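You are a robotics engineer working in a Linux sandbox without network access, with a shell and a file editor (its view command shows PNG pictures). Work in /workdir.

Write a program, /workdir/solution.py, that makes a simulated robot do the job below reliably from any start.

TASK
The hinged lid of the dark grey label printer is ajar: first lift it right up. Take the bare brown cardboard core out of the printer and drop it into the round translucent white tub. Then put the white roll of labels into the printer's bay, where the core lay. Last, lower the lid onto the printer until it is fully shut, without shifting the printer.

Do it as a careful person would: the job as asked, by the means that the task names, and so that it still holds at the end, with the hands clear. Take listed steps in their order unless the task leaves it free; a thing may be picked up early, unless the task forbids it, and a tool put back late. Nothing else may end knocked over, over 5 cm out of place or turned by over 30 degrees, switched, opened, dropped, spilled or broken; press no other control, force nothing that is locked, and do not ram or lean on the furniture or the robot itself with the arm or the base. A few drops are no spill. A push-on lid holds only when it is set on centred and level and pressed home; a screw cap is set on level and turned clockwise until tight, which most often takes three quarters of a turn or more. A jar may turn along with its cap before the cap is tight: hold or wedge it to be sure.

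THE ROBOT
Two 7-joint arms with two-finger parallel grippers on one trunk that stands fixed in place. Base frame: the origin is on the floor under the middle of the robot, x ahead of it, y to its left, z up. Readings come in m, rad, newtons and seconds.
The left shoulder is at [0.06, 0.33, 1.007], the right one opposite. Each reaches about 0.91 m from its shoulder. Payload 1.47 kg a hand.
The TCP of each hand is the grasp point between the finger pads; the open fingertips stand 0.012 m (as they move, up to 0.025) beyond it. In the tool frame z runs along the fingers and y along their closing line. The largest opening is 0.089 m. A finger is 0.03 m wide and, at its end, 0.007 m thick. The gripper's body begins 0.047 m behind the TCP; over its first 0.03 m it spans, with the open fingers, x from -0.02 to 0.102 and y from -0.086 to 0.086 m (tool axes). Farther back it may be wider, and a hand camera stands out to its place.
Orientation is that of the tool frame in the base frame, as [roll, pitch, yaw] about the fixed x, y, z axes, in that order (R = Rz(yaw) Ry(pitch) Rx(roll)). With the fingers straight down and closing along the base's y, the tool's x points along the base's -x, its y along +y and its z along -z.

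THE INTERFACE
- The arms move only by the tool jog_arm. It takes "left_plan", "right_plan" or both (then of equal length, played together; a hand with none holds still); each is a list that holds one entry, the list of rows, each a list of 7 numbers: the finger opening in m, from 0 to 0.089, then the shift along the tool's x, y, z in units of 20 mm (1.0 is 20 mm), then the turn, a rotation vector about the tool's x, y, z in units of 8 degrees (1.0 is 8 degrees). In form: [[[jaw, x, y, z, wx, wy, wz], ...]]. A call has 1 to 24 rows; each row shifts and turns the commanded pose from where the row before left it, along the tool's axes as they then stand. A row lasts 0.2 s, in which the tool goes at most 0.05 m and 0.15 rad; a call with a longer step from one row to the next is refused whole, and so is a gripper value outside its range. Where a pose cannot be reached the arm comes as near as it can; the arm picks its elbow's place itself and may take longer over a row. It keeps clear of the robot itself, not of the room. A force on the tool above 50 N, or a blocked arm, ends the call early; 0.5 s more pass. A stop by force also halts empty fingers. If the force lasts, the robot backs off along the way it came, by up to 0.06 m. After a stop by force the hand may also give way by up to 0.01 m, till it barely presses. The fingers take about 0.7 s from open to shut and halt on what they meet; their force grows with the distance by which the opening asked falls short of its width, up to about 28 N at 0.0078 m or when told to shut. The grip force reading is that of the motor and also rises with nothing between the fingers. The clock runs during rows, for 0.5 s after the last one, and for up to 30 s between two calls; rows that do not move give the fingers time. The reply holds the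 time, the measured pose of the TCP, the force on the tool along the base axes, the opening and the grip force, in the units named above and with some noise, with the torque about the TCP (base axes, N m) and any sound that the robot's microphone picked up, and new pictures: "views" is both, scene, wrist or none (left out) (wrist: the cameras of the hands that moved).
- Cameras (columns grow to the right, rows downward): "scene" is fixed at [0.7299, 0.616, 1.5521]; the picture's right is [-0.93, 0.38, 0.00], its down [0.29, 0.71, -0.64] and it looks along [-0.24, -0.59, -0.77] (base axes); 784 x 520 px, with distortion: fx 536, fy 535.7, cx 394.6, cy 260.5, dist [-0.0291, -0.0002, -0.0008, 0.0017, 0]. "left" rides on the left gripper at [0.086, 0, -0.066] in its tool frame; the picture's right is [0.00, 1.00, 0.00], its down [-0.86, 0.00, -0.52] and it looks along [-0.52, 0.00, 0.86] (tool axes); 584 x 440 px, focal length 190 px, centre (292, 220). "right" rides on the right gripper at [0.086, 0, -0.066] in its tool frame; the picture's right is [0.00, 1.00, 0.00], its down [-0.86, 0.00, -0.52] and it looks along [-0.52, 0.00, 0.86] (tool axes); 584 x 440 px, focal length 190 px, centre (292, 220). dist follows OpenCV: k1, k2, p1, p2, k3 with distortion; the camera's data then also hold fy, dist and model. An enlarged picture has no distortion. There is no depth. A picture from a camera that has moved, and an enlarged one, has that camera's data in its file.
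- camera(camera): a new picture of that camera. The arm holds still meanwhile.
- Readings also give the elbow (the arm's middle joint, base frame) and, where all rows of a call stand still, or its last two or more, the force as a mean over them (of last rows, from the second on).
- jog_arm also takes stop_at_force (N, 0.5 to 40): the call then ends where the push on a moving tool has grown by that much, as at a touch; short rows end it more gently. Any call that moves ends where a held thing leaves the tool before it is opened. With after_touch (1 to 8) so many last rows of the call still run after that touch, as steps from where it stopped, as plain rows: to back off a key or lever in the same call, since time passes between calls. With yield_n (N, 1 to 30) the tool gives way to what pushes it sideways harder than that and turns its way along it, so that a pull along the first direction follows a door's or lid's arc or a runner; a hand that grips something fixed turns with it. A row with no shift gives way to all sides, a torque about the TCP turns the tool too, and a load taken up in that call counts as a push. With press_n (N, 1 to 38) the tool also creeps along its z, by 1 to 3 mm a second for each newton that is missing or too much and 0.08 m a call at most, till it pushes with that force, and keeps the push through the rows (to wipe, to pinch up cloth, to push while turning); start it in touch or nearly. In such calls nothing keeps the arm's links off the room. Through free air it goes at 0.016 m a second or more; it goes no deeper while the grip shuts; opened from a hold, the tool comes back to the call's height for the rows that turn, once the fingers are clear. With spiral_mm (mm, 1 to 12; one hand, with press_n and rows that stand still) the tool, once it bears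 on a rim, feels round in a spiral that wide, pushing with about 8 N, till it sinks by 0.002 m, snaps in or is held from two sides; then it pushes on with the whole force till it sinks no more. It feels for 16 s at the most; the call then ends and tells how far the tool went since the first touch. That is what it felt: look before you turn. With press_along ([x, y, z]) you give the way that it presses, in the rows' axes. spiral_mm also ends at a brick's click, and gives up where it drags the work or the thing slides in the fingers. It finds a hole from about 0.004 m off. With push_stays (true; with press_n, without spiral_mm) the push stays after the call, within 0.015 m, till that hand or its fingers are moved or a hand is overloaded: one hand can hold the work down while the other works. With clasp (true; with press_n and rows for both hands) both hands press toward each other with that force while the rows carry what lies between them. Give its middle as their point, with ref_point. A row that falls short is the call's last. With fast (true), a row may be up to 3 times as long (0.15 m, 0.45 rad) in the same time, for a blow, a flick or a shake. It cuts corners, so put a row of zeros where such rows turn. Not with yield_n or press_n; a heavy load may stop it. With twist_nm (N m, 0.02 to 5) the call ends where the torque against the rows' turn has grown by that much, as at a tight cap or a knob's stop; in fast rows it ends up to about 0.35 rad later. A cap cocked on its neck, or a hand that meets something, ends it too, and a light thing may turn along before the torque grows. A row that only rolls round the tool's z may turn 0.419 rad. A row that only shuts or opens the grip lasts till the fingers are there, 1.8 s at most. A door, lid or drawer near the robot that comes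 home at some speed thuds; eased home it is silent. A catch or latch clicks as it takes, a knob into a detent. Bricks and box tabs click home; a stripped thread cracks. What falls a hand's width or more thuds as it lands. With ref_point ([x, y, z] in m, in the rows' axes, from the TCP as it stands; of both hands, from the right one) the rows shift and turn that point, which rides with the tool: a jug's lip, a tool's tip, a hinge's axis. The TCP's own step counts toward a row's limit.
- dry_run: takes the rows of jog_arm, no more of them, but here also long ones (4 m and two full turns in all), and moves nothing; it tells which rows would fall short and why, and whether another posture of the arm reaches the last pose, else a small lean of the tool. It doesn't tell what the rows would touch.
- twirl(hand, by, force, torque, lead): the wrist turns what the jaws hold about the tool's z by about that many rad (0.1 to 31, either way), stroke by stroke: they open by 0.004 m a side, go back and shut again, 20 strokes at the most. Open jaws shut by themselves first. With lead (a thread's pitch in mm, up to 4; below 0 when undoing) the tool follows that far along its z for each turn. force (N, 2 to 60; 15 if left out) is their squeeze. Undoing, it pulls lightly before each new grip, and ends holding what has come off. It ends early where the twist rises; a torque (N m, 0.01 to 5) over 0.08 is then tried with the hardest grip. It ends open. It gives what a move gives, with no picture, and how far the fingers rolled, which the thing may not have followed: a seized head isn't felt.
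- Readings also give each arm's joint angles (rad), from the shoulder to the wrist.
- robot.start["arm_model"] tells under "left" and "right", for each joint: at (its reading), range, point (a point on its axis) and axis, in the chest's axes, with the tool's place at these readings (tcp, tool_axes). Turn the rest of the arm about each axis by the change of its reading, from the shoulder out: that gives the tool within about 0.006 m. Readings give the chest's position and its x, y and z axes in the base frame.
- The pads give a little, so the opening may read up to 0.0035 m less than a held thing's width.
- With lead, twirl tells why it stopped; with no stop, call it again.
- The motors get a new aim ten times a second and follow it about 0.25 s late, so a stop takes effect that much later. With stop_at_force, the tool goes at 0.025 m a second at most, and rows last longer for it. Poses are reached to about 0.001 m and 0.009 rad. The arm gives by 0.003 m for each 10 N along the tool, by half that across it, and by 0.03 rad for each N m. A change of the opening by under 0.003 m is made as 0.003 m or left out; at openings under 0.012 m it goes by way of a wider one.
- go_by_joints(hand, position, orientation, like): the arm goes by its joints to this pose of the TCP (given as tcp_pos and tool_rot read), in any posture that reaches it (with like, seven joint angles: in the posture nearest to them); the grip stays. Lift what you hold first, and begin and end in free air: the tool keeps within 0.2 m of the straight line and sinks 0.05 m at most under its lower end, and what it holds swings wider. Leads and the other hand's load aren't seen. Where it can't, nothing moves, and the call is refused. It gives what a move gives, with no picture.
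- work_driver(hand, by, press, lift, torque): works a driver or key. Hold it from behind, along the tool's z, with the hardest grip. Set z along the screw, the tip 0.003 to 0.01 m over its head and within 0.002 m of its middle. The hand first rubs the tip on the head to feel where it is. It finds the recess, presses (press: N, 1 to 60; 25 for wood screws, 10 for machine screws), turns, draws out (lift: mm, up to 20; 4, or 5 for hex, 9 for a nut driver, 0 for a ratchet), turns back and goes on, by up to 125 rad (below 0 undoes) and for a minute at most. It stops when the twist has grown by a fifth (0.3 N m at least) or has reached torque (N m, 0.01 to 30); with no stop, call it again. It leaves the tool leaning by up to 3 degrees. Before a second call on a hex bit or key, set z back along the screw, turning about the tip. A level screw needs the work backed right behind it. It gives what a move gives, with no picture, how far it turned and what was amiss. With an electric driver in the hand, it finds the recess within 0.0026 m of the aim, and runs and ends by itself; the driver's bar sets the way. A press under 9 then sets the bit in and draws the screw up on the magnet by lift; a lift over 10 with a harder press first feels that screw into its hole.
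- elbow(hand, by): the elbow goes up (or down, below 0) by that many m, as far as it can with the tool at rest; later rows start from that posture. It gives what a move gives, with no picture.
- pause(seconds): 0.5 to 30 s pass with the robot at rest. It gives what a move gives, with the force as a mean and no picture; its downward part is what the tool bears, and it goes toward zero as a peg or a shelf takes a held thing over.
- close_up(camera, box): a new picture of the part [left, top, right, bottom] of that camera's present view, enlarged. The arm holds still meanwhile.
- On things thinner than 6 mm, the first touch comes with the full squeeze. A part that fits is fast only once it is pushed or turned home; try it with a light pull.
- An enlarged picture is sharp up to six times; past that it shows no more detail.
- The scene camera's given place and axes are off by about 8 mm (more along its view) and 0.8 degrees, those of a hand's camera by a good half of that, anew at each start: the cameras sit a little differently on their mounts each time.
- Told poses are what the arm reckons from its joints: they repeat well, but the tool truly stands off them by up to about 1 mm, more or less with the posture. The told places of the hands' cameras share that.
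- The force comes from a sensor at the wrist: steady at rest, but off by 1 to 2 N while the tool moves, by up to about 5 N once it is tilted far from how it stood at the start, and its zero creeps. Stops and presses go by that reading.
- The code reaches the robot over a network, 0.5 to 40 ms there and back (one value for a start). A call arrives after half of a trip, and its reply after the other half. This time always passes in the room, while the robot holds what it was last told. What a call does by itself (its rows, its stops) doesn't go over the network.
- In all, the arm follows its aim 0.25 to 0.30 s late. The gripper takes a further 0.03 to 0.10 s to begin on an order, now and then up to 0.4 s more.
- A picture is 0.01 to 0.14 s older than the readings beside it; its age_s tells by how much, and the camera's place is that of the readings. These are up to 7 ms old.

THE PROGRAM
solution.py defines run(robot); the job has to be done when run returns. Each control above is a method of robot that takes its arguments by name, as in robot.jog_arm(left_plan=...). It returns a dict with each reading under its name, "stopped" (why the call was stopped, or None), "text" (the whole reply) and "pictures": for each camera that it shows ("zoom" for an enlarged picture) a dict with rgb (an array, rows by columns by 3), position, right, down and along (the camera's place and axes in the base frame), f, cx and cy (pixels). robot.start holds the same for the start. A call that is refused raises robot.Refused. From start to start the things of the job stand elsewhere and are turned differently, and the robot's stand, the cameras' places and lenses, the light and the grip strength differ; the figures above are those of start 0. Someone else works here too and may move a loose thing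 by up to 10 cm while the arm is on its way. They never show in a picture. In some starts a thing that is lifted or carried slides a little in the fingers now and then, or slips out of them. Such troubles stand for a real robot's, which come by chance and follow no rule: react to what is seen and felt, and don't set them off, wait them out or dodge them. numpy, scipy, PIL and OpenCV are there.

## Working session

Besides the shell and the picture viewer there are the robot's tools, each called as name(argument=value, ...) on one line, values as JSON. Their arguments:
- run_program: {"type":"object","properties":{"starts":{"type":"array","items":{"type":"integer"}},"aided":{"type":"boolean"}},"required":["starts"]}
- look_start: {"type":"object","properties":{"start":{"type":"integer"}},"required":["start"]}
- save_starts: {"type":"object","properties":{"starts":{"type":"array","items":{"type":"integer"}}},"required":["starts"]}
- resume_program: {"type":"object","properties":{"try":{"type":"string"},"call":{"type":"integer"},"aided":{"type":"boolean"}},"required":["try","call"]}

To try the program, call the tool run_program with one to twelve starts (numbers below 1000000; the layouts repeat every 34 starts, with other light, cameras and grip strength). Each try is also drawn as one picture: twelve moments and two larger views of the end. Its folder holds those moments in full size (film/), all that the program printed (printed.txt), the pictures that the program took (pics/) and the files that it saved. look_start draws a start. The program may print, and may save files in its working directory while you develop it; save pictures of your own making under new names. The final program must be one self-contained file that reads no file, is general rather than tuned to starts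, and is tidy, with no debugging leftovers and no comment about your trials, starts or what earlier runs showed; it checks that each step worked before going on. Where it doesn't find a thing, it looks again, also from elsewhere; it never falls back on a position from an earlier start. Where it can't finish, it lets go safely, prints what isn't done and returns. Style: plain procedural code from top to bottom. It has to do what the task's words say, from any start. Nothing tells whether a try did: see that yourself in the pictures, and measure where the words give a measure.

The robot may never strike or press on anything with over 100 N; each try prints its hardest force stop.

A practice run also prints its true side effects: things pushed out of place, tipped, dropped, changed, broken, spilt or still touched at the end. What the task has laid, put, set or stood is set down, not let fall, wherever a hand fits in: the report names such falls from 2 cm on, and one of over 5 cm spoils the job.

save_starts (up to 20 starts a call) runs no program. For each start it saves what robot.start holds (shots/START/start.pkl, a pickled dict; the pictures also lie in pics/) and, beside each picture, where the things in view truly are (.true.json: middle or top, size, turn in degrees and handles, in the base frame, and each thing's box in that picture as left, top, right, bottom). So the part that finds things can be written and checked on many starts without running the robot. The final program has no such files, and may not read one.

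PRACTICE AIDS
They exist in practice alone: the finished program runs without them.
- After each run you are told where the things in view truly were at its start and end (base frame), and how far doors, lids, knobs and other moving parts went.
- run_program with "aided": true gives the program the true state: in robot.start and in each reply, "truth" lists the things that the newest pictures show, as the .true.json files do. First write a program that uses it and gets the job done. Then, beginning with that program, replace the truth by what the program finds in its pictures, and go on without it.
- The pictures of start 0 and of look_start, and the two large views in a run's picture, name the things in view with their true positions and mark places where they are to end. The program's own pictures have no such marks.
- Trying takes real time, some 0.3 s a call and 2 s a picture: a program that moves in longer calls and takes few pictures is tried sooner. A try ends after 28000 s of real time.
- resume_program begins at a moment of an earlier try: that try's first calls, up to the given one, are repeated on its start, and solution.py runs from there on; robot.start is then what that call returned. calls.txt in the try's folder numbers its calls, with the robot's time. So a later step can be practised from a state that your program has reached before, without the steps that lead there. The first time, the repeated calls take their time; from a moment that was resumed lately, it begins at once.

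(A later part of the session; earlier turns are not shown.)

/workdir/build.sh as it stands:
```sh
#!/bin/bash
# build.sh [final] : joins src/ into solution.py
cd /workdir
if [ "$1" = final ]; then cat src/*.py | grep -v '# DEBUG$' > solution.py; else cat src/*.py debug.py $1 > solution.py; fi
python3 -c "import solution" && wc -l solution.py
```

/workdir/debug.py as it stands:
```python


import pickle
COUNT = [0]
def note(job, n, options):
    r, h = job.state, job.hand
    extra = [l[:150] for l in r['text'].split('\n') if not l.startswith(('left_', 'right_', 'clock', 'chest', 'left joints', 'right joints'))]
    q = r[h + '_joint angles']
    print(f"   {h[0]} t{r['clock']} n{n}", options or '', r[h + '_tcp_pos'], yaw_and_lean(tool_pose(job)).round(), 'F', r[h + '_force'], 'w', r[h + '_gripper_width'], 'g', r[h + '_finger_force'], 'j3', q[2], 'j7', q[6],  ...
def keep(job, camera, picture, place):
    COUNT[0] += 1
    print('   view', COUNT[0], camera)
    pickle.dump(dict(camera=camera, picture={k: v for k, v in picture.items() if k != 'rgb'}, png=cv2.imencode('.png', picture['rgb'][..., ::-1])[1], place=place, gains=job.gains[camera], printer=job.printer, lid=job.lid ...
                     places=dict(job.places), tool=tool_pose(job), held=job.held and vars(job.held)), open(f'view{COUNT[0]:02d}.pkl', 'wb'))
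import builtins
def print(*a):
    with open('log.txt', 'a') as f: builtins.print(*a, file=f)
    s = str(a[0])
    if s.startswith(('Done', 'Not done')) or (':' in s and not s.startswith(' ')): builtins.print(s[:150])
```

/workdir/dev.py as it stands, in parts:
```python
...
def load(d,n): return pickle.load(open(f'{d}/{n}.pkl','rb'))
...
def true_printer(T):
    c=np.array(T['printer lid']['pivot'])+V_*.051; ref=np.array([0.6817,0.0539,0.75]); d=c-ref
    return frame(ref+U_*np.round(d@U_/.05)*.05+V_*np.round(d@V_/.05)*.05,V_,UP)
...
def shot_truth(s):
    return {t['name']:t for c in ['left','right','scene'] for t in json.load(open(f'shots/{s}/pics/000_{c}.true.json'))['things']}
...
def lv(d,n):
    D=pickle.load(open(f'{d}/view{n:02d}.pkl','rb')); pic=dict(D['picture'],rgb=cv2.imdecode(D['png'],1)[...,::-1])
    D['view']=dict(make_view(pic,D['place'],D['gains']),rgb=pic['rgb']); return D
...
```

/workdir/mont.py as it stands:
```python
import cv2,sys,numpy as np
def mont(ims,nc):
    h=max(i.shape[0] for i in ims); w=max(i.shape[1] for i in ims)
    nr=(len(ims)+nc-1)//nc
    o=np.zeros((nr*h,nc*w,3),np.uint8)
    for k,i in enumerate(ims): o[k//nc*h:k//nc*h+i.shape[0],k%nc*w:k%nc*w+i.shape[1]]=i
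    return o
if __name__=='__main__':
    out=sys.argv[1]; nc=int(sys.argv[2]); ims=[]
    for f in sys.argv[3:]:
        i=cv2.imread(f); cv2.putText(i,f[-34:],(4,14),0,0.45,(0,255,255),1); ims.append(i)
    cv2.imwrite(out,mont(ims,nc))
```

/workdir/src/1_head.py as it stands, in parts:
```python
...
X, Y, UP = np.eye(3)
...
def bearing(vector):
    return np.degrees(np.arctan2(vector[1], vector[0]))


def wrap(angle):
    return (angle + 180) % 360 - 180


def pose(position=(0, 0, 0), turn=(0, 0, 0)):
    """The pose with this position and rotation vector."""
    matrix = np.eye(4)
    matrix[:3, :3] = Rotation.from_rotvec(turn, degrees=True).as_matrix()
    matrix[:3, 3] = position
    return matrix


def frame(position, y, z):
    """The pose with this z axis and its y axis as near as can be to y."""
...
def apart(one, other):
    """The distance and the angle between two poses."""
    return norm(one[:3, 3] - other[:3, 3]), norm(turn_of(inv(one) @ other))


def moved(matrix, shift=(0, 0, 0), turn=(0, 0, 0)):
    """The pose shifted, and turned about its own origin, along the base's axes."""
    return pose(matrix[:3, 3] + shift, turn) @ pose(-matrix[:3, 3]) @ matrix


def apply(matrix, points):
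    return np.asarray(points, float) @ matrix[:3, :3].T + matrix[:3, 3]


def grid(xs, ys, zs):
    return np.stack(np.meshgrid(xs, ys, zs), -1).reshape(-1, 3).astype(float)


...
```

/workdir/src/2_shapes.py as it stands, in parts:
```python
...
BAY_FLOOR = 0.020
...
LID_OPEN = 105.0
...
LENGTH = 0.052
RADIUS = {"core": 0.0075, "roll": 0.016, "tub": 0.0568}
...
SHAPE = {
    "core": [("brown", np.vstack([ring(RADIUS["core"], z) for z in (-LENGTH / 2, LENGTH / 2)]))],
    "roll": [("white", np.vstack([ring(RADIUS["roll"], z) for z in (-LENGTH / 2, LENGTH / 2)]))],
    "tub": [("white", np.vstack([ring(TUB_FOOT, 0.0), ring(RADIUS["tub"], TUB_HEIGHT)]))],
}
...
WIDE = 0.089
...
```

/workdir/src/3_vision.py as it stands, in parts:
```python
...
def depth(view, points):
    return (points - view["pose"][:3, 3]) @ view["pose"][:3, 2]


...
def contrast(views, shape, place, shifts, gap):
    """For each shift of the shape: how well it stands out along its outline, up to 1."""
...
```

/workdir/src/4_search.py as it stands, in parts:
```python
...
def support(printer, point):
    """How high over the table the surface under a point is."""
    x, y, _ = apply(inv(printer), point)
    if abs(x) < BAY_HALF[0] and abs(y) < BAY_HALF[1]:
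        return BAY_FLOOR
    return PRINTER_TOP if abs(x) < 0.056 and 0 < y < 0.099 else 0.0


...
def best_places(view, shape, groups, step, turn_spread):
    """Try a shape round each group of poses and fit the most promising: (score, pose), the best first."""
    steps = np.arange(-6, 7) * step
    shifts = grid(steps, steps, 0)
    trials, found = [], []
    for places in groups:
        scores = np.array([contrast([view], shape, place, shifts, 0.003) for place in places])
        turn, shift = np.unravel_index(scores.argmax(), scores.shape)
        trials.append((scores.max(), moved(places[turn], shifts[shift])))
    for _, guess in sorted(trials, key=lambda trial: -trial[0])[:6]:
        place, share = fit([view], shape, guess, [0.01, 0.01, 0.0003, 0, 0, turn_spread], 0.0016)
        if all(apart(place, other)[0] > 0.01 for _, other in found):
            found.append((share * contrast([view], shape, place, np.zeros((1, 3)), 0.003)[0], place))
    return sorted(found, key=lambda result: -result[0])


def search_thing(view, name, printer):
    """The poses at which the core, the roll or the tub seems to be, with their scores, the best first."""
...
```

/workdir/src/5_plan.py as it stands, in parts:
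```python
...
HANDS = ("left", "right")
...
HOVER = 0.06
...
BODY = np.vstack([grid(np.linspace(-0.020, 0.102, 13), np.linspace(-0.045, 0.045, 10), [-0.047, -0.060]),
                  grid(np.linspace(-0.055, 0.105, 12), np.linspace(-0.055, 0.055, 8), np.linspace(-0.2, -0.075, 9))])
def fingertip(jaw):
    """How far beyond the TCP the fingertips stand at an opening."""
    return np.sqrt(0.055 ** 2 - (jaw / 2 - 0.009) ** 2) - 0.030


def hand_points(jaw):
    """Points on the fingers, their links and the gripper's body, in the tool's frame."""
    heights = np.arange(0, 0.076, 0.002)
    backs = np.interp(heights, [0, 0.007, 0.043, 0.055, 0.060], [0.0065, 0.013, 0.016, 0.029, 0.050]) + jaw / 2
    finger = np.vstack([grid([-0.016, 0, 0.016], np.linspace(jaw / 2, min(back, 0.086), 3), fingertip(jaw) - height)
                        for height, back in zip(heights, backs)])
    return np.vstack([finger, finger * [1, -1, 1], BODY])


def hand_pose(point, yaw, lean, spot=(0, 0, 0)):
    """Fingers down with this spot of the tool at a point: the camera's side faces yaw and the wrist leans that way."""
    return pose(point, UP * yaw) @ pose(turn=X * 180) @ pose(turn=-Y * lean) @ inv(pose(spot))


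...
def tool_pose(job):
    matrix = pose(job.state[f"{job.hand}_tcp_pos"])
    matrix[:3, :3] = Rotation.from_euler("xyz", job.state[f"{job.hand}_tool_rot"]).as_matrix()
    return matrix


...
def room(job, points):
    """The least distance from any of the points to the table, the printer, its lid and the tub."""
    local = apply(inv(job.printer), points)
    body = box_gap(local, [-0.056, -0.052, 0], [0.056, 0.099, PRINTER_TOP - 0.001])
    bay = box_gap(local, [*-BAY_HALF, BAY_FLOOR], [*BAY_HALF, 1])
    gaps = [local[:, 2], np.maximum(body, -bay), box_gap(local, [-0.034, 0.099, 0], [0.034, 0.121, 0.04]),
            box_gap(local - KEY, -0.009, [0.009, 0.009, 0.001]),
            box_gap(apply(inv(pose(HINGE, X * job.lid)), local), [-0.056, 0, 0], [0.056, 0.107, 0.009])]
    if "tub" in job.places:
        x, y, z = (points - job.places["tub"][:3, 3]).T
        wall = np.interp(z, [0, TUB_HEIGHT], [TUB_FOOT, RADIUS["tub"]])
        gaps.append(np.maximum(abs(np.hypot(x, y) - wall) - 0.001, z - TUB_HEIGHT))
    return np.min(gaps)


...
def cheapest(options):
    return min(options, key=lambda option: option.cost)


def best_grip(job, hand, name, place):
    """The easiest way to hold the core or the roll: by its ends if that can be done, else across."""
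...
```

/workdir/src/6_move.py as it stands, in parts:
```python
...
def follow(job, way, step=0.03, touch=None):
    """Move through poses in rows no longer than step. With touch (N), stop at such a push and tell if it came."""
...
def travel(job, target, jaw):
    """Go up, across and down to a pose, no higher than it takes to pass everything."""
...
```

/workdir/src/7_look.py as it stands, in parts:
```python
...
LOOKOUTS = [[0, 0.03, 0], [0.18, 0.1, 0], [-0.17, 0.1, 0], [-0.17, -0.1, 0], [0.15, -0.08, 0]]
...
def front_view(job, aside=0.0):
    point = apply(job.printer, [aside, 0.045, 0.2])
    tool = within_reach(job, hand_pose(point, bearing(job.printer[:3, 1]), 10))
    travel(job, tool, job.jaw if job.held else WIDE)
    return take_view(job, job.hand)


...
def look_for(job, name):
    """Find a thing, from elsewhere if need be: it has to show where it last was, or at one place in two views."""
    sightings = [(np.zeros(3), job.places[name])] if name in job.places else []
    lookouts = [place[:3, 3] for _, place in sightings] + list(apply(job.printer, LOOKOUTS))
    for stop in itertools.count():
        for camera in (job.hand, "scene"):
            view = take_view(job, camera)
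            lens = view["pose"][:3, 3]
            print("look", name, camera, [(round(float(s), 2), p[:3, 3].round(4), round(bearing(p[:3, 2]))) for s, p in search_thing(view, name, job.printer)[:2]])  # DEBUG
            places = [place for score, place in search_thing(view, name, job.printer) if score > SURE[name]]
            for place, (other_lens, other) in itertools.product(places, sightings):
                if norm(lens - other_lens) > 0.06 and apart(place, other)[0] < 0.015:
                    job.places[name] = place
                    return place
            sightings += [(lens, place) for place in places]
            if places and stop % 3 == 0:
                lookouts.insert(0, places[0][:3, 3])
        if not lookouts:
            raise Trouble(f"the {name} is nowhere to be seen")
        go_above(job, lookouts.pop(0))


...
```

View /workdir/v/a.png

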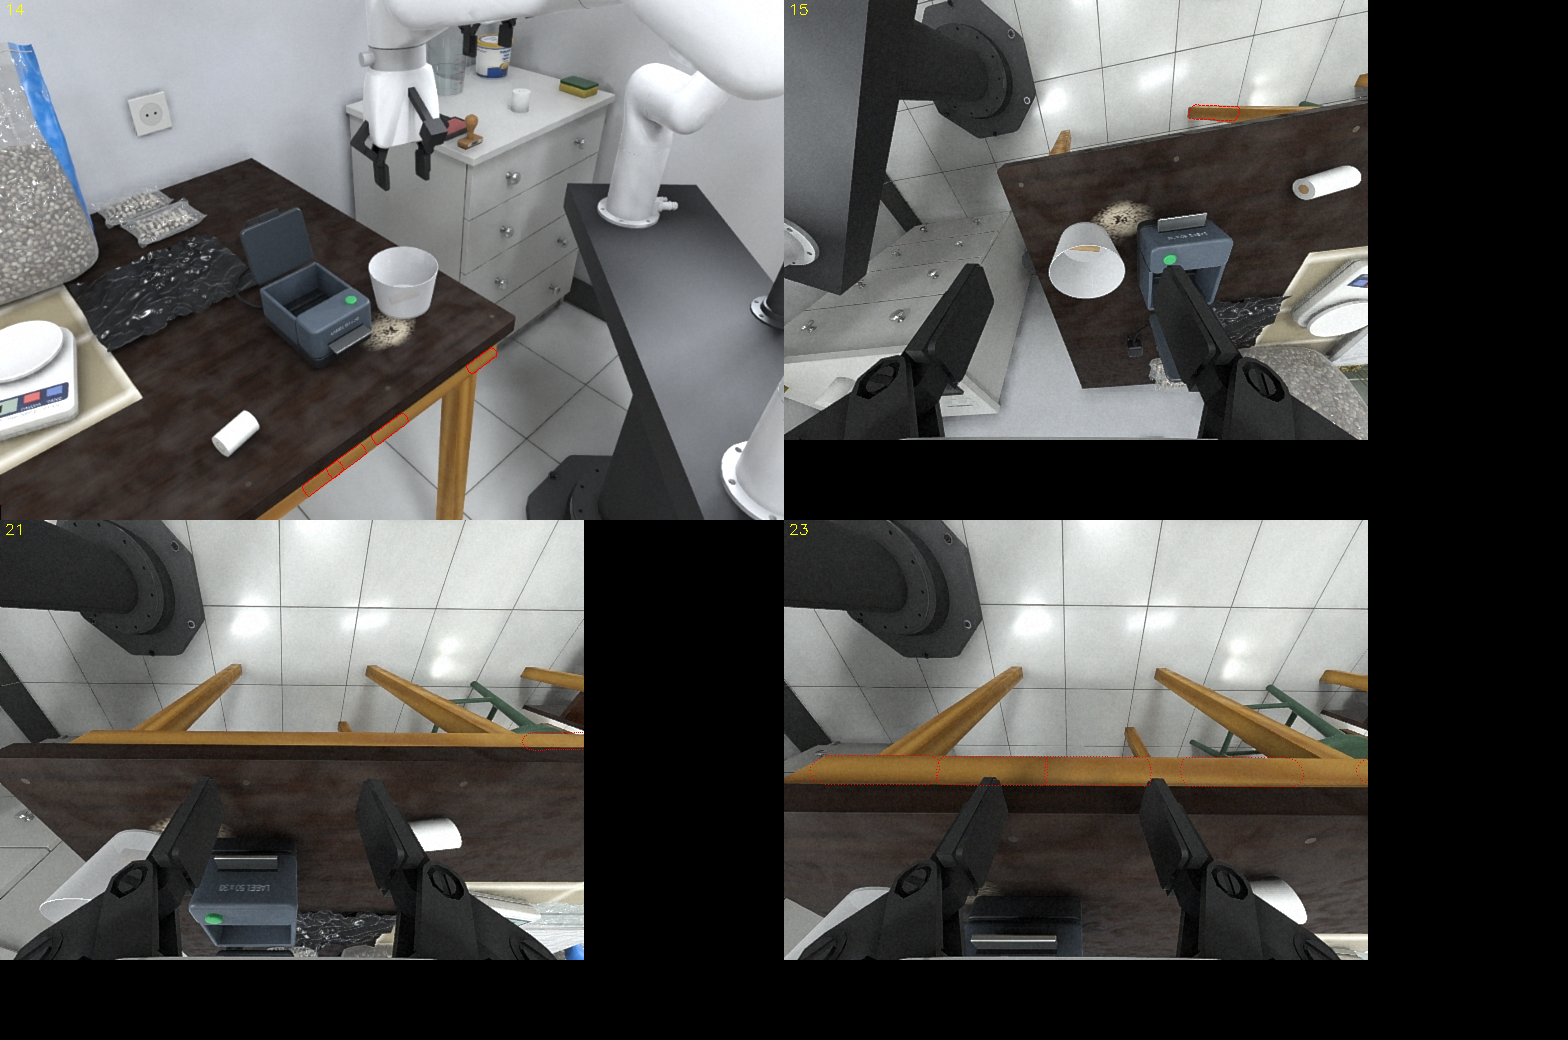

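```bash
cd /workdir && nproc && cat > t6.py <<'EOF'
import os; os.environ['OMP_NUM_THREADS']='1'; os.environ['OPENBLAS_NUM_THREADS']='1'
from dev import *
import re,sys
from multiprocessing import Pool
cv2.setNumThreads(1)
def jobs():
    for d in sorted(glob.glob('runs/01[0-9]_*')):
        if not os.path.exists(d+'/log.txt'): continue
        n=0
        for l in open(d+'/log.txt'):
            m=re.match(r'   view (\d+) (\w+)',l)
            if m: n=int(m[1])
            m=re.match(r'look (\w+) (\w+)',l)
            if m: yield d,n,m[1],m[2]
def work(j):
    d,n,name,cam=j; D=lv(d,n); v=D['view']; out=[]
    s=int(d.split('start')[1])%34
    T=shot_truth(s) if os.path.exists(f'shots/{s}') else {}
    for sc,p in search_thing(v,name,D['printer']):
        if sc<.25: continue
        bay=support(D['printer'],p[:3,3])==BAY_FLOOR
        near=lambda k,r: k in T and norm(p[:2,3]-T[k]['centre'][:2])<r
        true={'core':bay or near('weighing tub',.03),'roll':bay or near('thin used label roll',.02),'tub':near('weighing tub',.02)}[name]
        L=np.ptp(SHAPE[name][0][1][:,2])
        c=contrast([v],SHAPE[name],p,np.outer([0,1,-1,.75,-.75,.5,-.5],p[:3,2])*L,.003)
        out.append(dict(d=d,n=n,name=name,cam=cam,true=bool(true),sc=sc,c=c,p=p,px=RADIUS[name]*v['f']/depth(v,p[:3,3])))
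    return out
if __name__=='__main__':
    J=list(jobs()); print(len(J))
    with Pool() as P: R=sum(P.map(work,J),[])
    pickle.dump(R,open('v/cands.pkl','wb'))
EOF
time python3 t6.py
```

```text
2
599
real	1m8.045s
user	2m11.752s
sys	0m2.421s
```

```bash
cd /workdir && cat > t7.py <<'EOF'
from dev import *
R=pickle.load(open('v/cands.pkl','rb'))
F={'old':lambda r:r['sc'],'L':lambda r:r['sc']*(1-max(0,*r['c'][1:3])/r['c'][0]),'.75L':lambda r:r['sc']*(1-max(0,*r['c'][3:5])/r['c'][0])}
for name in ('core','roll','tub'):
  for k,f in F.items():
    t=np.array([f(r) for r in R if r['name']==name and r['true']]); fl=np.sort([f(r) for r in R if r['name']==name and not r['true']])[::-1]
    print(name,k,len(t),'true pct',np.percentile(t,[1,5,10,25,50]),'false',len(fl),fl[:12])
for r in sorted([r for r in R if not r['true']],key=lambda r:-F['L'](r))[:25]: print(r['d'],r['n'],r['name'],r['cam'],round(r['sc'],2),round(F['L'](r),2),r['p'][:3,3],round(r['px'],1))
EOF
python3 t7.py
```

```text
core old 180 true pct [0.26 0.3  0.3  0.64 0.81] false 408 [0.91 0.91 0.86 0.86 0.86 0.84 0.84 0.82 0.81 0.8  0.79 0.78]
core L 180 true pct [0.18 0.24 0.24 0.63 0.81] false 408 [0.91 0.91 0.79 0.77 0.75 0.74 0.68 0.67 0.56 0.54 0.5  0.48]
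core .75L 180 true pct [0.09 0.15 0.16 0.47 0.62] false 408 [0.69 0.69 0.59 0.56 0.54 0.53 0.51 0.5  0.4  0.39 0.36 0.33]
roll old 99 true pct [0.37 0.5  0.75 0.9  0.96] false 283 [1.   0.99 0.99 0.97 0.97 0.67 0.64 0.59 0.54 0.54 0.53 0.52]
roll L 99 true pct [0.22 0.43 0.73 0.82 0.9 ] false 283 [1.   0.99 0.99 0.86 0.8  0.49 0.49 0.42 0.37 0.36 0.35 0.34]
roll .75L 99 true pct [0.16 0.25 0.56 0.62 0.68] false 283 [0.8  0.79 0.78 0.72 0.67 0.43 0.41 0.37 0.33 0.33 0.32 0.31]
tub old 127 true pct [0.27 0.32 0.38 0.52 0.73] false 1 [0.31]
tub L 127 true pct [0.25 0.29 0.35 0.48 0.71] false 1 [0.26]
tub .75L 127 true pct [0.24 0.27 0.33 0.45 0.69] false 1 [0.28]
runs/010_start4 31 roll 0 1.0 1.0 [0.55 0.15 0.77] 18.3
runs/012_start40 24 roll left 0.99 0.99 [0.67 0.17 0.77] 16.9
runs/012_start40 26 roll left 0.99 0.99 [0.67 0.17 0.77] 18.1
runs/010_start4 21 core 0 0.91 0.91 [ 0.57 -0.13  0.76] 8.4
runs/010_start4 20 core 0 0.91 0.91 [ 0.57 -0.13  0.76] 8.5
runs/012_start40 25 roll scene 0.97 0.86 [0.67 0.17 0.77] 10.7
runs/010_start4 30 roll 0 0.97 0.8 [0.55 0.15 0.77] 10.6
runs/012_start34 45 core scene 0.86 0.79 [0.4  0.13 0.76] 5.0
runs/012_start34 54 core scene 0.77 0.77 [0.4  0.13 0.76] 5.0
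runs/012_start40 15 core scene 0.82 0.75 [0.27 0.26 0.76] 4.0
runs/012_start40 17 core scene 0.81 0.74 [0.27 0.26 0.76] 4.0
runs/012_start34 38 core scene 0.84 0.68 [0.41 0.14 0.76] 5.0
runs/012_start34 29 core scene 0.84 0.67 [0.41 0.14 0.76] 5.0
runs/012_start34 22 core scene 0.69 0.56 [0.41 0.14 0.76] 5.0
runs/012_start34 31 core scene 0.67 0.54 [0.41 0.14 0.76] 5.0
runs/012_start17 15 core scene 0.5 0.5 [0.26 0.28 0.76] 5.5
runs/010_start4 29 roll 0 0.49 0.49 [0.55 0.15 0.77] 12.3
runs/011_start8 30 roll left 0.51 0.49 [ 0.28 -0.35  0.77] 5.6
runs/012_start34 47 core scene 0.69 0.48 [0.41 0.14 0.76] 5.0
runs/012_start34 56 core scene 0.66 0.44 [0.41 0.14 0.76] 5.0
runs/012_start18 35 roll left 0.54 0.42 [ 1.15 -0.01  0.77] 7.3
runs/012_start34 22 core scene 0.64 0.4 [0.41 0.14 0.76] 5.0
runs/010_start1 15 core 0 0.41 0.4 [0.69 0.39 0.76] 5.4
runs/010_start1 20 core 0 0.4 0.39 [0.69 0.39 0.76] 5.4
runs/010_start1 50 core 0 0.4 0.39 [0.69 0.39 0.76] 5.4
```

```bash
cd /workdir && cat > t8.py <<'EOF'
from dev import *
import sys
def mkjob(s):
    start=pickle.load(open(f'shots/{s}/start.pkl','rb')); T=shot_truth(s)
    return SimpleNamespace(robot=None, state=start, hand="left", jaw=WIDE, held=None, latched=False,
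        shoulders={hand: np.add(start["chest position"], start["arm_model"][hand]["point"][0]) for hand in HANDS},
        senses={hand: np.sign(start["arm_model"][hand]["axis"][0][2]) for hand in HANDS},
        printer=true_printer(T), lid=LID_OPEN, places={'tub':pose(np.array(T['weighing tub']['centre'])-UP*.038)},bumps=[])
def code(job,name,u,v,yaw,lev):
    p=job.printer@frame([u,v,lev+RADIUS[name]],UP,[np.cos(np.radians(yaw)),np.sin(np.radians(yaw)),0])
    if room(job,apply(p,SHAPE[name][0][1]))<-.0015: return ' '
    g=cheapest([best_grip(job,h,name,p) for h in HANDS])
    return '#' if g.cost==np.inf else 'e' if g.width==LENGTH else 'a'
if __name__=='__main__':
    job=mkjob(1)
    for name in ('core','roll'):
        print(name,'bay: rows v, cols u, blocks yaw 0,10,30,60,90')
        for v in np.arange(-.036,.037,.009):
            print('%6.3f'%v,' | '.join(''.join(code(job,name,u,v,yaw,BAY_FLOOR) for u in np.arange(-.04,.041,.008)) for yaw in (0,10,30,60,90)))
    for name,sg in (('core',-1),('roll',1)):
        print(name,'beside: rows v, cols |u| from .064 by .01')
        for v in np.arange(-.06,.11,.03):
            print('%6.3f'%v,' | '.join(''.join(code(job,name,sg*u,v,yaw,0) for u in np.arange(.064,.14,.01)) for yaw in (0,10,30,60,90)))
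EOF
time python3 t8.py
```

```text
core bay: rows v, cols u, blocks yaw 0,10,30,60,90
-0.036 ########### | ##          | #           | ##########  | ###########
-0.027 ########eee | ########### | e ####### # |             | ##########a
-0.018 eee##e##eee | eee######## | e ####### # |  #########  | a##aaaaa##a
-0.009 eee##e##eee | eee##e##eee | e ####### # |  ##aaa####  | a##aaaaa##a
 0.000 eee##e##eee | eee##e##eee | e aaaaa## e |  ##aaaa###  | a##aaaaa##a
 0.009 eeeaaeaaeee | eeeaaeaaeee | e ####### e |  ##aaaa###  | a##aaaaa##a
 0.018 eee##e##eee | eee##e##eee | # ####### e |  ###aaaa##  | a##aaaaa##a
 0.027 eee##e##eee | ########eee | # ####### e |             |            
 0.036 ########### |          ee |           e |             |            
roll bay: rows v, cols u, blocks yaw 0,10,30,60,90
-0.036             |             | ##          | #########   |  ######### 
-0.027 eee##e##eee | ee          | e           |             |  a##aaa##a 
-0.018 eee##e##eee | ee ##e## ee | e  #####  # |             |  a##aaa##a 
-0.009 eee##e##eee | ee ##e## ee | e  #####  # |   ##aa###   |  a##aaa##a 
 0.000 eee##e##eee | ee ##e## ee | e  ##e##  e |   ##aa###   |  a##aaa##a 
 0.009 eee##e##eee | ee ##e## ee | e  ##e##  e |   ##aaa##   |  a##aaa##a 
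 0.018 eee##e##eee | ee ##e## ee | #  #####  e |             |  a##aaa##a 
 0.027 eee##e##eee |          ee |           e |             |            
 0.036             |             |           e |             |            
core beside: rows v, cols |u| from .064 by .01
-0.060 #aaaaeee |   aaaaae |   aaaaee |  #eeeaee | #eeeeeaa
-0.030   aaaaaa |   aaaaae |   ##aaee |  #eeeeee | #eeeeeee
 0.000   aaaaaa |   aaaaae |   #aaeee |  #eeeeea | #eeeeeee
 0.030   aaaaaa |   aaaaae |   #aaeee |  #eeeeea | #eeeeeea
 0.060   aaaaaa |   aaaaee |   #aaeee |  #eeeeee | #eeeeeee
 0.090   aaaaee |   aaaaee |   eaaaaa | eeeeeaae | #eeeeeee
roll beside: rows v, cols |u| from .064 by .01
-0.060   ###### |   #####e | ######## | ####aaaa |  ######a
-0.030   ###### |   #####e |    ####e |   ##aeee |  ######a
 0.000   aaaaaa |   aaaaaa |    aaaae |   ##aeee |  eeeeeee
 0.030   aaaaae |   aaaaae |    aaaae |   ##eeee |  eeeeeee
 0.060   aaaaaa |   aaaaaa |    aaaee |   #eeeee |  eeeeeee
 0.090   aaaeee |   aaaaaa |    aaaee |   #eeeee |  eeeeeee
real	7m46.953s
user	7m44.638s
sys	0m0.084s
```

```bash
cd /workdir && cp -r src src_v1 && python3 - <<'EOF'
import re
def sub(f,a,b):
    s=open(f).read(); assert s.count(a)==1,(f,a,s.count(a)); open(f,'w').write(s.replace(a,b))
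sub('src/4_search.py','''            found.append((share * contrast([view], shape, place, np.zeros((1, 3)), 0.003)[0], place))
''','''            # A rail or a leg of the same width and colour stands out as well one length farther on.
            length = place[:3, 2] * np.ptp(shape[0][1][:, 2])
            here, *farther = contrast([view], shape, place, np.outer([0, 1, -1], length), 0.003)
            found.append((share * (here - max(0, *farther)), place))
''')
sub('src/7_look.py','''    """Find a thing, from elsewhere if need be: it has to show where it last was, or at one place in two views."""
    sightings = [(np.zeros(3), job.places[name])] if name in job.places else []
    lookouts = [place[:3, 3] for _, place in sightings] + list(apply(job.printer, LOOKOUTS))
''','''    """Find a thing, from elsewhere if need be: it has to show near where it last was, or at one place in two views."""
    sightings = [(np.zeros(3), job.places[name], 0.04)] if name in job.places else []
    lookouts = [place[:3, 3] for _, place, _ in sightings] + list(apply(job.printer, LOOKOUTS))
''')
sub('src/7_look.py','''            for place, (other_lens, other) in itertools.product(places, sightings):
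                if norm(lens - other_lens) > 0.06 and apart(place, other)[0] < 0.015:
''','''            for place, (other_lens, other, leeway) in itertools.product(places, sightings):
                if norm(lens - other_lens) > 0.06 and norm((place - other)[:2, 3]) < leeway:
''')
sub('src/7_look.py','sightings += [(lens, place) for place in places]','sightings += [(lens, place, 0.015) for place in places]')
sub('src/5_plan.py','''    """Points on the fingers, their links and the gripper's body, in the tool's frame."""''','''    """Points on the fingers, between their tips, on their links and on the gripper's body, in the tool's frame."""''')
sub('src/5_plan.py','''    return np.vstack([finger, finger * [1, -1, 1], BODY])''','''    return np.vstack([finger, finger * [1, -1, 1], grid(0, np.linspace(-jaw / 2, jaw / 2, 45), fingertip(jaw)), BODY])''')
sub('src/5_plan.py','abs(np.hypot(x, y) - wall) - 0.001','abs(np.hypot(x, y) - wall) - 0.002')
EOF
cat > x_drag.py <<'EOF'

_run = run
def truth(job, tag):
    front_view(job)
    r = job.robot.camera(camera=job.hand)
    for t in r.get('truth', []):
        if t['name'] == 'bare label core':
            c = apply(inv(job.printer), t['centre'])
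            builtins.print(tag, (c * 1000).round(), 'yaw', wrap(2 * (t['yaw'] - 45)) / 2, 'tilt', t['tilt'])
            return np.array(t['centre'])
def drop_core(job):
    c = truth(job, 'start')
    for du, dv, tw, f in [(.015, 0, 0, 3), (-.015, 0, 0, 2), (0, .02, 0, 3), (0, .02, 0, 3), (0, 0, 30, 3), (0, 0, -30, 3), (0, -.02, 0, 3), (0, -.02, 0, 3)]:
        tool = hand_pose(c + UP * .0075, bearing(job.printer[:3, 1]), 0, [0, 0, fingertip(0)])
        shift = job.printer[:3, :3] @ [du, dv, 0]
        tool = moved(tool, job.printer[:3, :3] @ [0, -dv / 4, 0])
        travel(job, moved(tool, UP * HOVER), 0.0)
        a = follow(job, [moved(tool, UP * 0.006)], 0.004, touch=4)
        b = follow(job, [moved(tool, -UP * 0.008)], 0.001, touch=f)
        z = tool_pose(job)[2, 3] - tool[2, 3]; F0 = job.state[job.hand + '_force']
        follow(job, [moved(tool_pose(job), shift - UP * 0.001, UP * tw)], 0.002)
        F1 = job.state[job.hand + '_force']
        follow(job, [moved(tool_pose(job), UP * HOVER)], 0.01)
        c = truth(job, f'{du} {dv} {tw} {a} {b} z{z:.4f} {F0} {F1}')
def load_roll(job): pass
def shut_lid(job): pass
EOF
./build.sh x_drag.py
```

```text
1024 solution.py
```

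run_program(starts=[36], aided=true)

```text
start 36: the program ran to its end; ended at 176 s after 99 calls; force stops 0; side effects: none; picture: runs/013_start36/film.png
truly, at the start (base frame, m): printer lid middle [0.687, -0.022, 0.848], turned to 24.6 degrees (shut 0.0, open 105.0); bare label core middle [0.682, -0.017, 0.777], turned -135.0 degrees; weighing tub middle [0.542, -0.097, 0.788], turned -130.0 degrees; thin used label roll middle [0.634, 0.186, 0.766], turned -72.0 degrees; printer's roll bay top [0.682, -0.017, 0.77], turned -135.0 degrees; print key middle [0.606, 0.016, 0.826], slid to -0.0 (shut 0.0, open 0.002); label printer middle [0.657, 0.008, 0.787], turned -135.0 degrees
truly, at the end (base frame, m): printer lid middle [0.73, -0.065, 0.871], turned to 105.0 degrees (shut 0.0, open 105.0); bare label core middle [0.684, -0.019, 0.778], turned -135.0 degrees; weighing tub middle [0.542, -0.097, 0.788], turned -130.0 degrees; thin used label roll middle [0.634, 0.186, 0.766], turned -72.0 degrees; printer's roll bay top [0.682, -0.017, 0.77], turned -135.0 degrees; rubber stamp middle [0.389, -0.615, 0.839], turned -135.0 degrees; print key middle [0.606, 0.016, 0.826], slid to -0.0 (shut 0.0, open 0.002)
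truly, parts that move: printer lid turns from 0 (shut) to 105 (open) degrees: 24.6 at the start, 24.6 to 105 on the way, 105 at the end; print key slides from 0 (shut) to 2 (open) mm: -0 at the start, -0 to -0 on the way, -0 at the end; tare key slides from 0 (shut) to 2 (open) mm: -0 at the start, -0 to -0 on the way, -0 at the end; on/off key slides from 0 (shut) to 2 (open) mm: -0 at the start, -0 to -0 on the way, -0 at the end
start [-0. -0. 27.] yaw 0.0 tilt 0
0.015 0 0 False True z0.0000 [-0.2, 0.1, 0.8] [-1.2, -1.1, 2.6] [-0. -0. 26.] yaw 0.0 tilt 0
-0.015 0 0 False True z0.0011 [0.0, -0.1, 0.6] [0.6, 0.6, 2.1] [-0. -0. 26.] yaw 0.0 tilt 0
0 0.02 0 False True z0.0009 [-0.4, 0.0, 0.6] [0.2, 0.6, 2.5] [-1.  7. 26.] yaw 0.0 tilt 58
0 0.02 0 False True z0.0009 [-0.1, 0.1, 0.8] [-0.2, -0.9, 2.5] [-0. 11. 26.] yaw 0.0 tilt 86
0 0 30 False True z0.0011 [-0.1, 0.1, 0.7] [0.7, 0.5, 2.2] [-0. 11. 26.] yaw 0.0 tilt 86
0 0 -30 False True z0.0010 [-0.1, 0.3, 0.9] [-0.2, -0.1, 2.4] [-0. 11. 26.] yaw 0.0 tilt 86
0 -0.02 0 False True z0.0012 [0.0, 0.2, 0.8] [0.0, 0.4, 3.1] [-1.  3. 26.] yaw 0.0 tilt 29
0 -0.02 0 False True z0.0010 [0.1, 0.3, 0.8] [-0.4, -0.3, 3.2] [-0. -3. 27.] yaw 0.0 tilt 21
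Done.
```

```bash
cd /workdir && cat > x_slip.py <<'EOF'

# test only: opens the fingers in mid-carry to exercise the recovery
_send = send
SLIP = {}
def send(job, rows, **options):
    if not SLIP:
        rng = np.random.default_rng(int(job.robot.start['pictures']['scene']['rgb'].sum()))
        SLIP.update(core=[rng.uniform(.0, .07)], roll=[rng.uniform(.03, .12)])
    if job.held and not options and SLIP[job.held.name]:
        tool, name = tool_pose(job), job.held.name
        for k, row in enumerate(rows[:21]):
            tool = tool @ pose(np.array(row[:3]) * .02, np.array(row[3:]) * 8)
            d = norm((tool @ job.held.place - job.printer)[:2, 3])
            if (d > SLIP[name][0] + .005) if name == 'core' else (d < SLIP[name][0]):
                SLIP[name].pop(0)
                plan = [[job.jaw, *r] for r in rows[:k]] + [[job.held.width + .008, *r] for r in rows[k:k + 3]]
                job.robot.jog_arm(**{f"{job.hand}_plan": [plan]})
                job.robot.pause(seconds=2)
                T = {t['name']: t for c in (job.hand, 'scene') for t in job.robot.camera(camera=c).get('truth', [])}
                t = T.get({'core': 'bare label core', 'roll': 'thin used label roll'}[name])
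                s = f'LET GO {name} at {d:.3f}' + (f" -> {(apply(inv(job.printer), t['centre']) * 1000).round()} yaw {wrap(2 * (t['yaw'] - 45)) / 2} z {t['foot_top_z']}" if t else '')
                builtins.print(s); print(s)
                return _send(job, [[0.0] * 6] * 2)
    return _send(job, rows, **options)
EOF
./build.sh x_slip.py
```

```text
1022 solution.py
```

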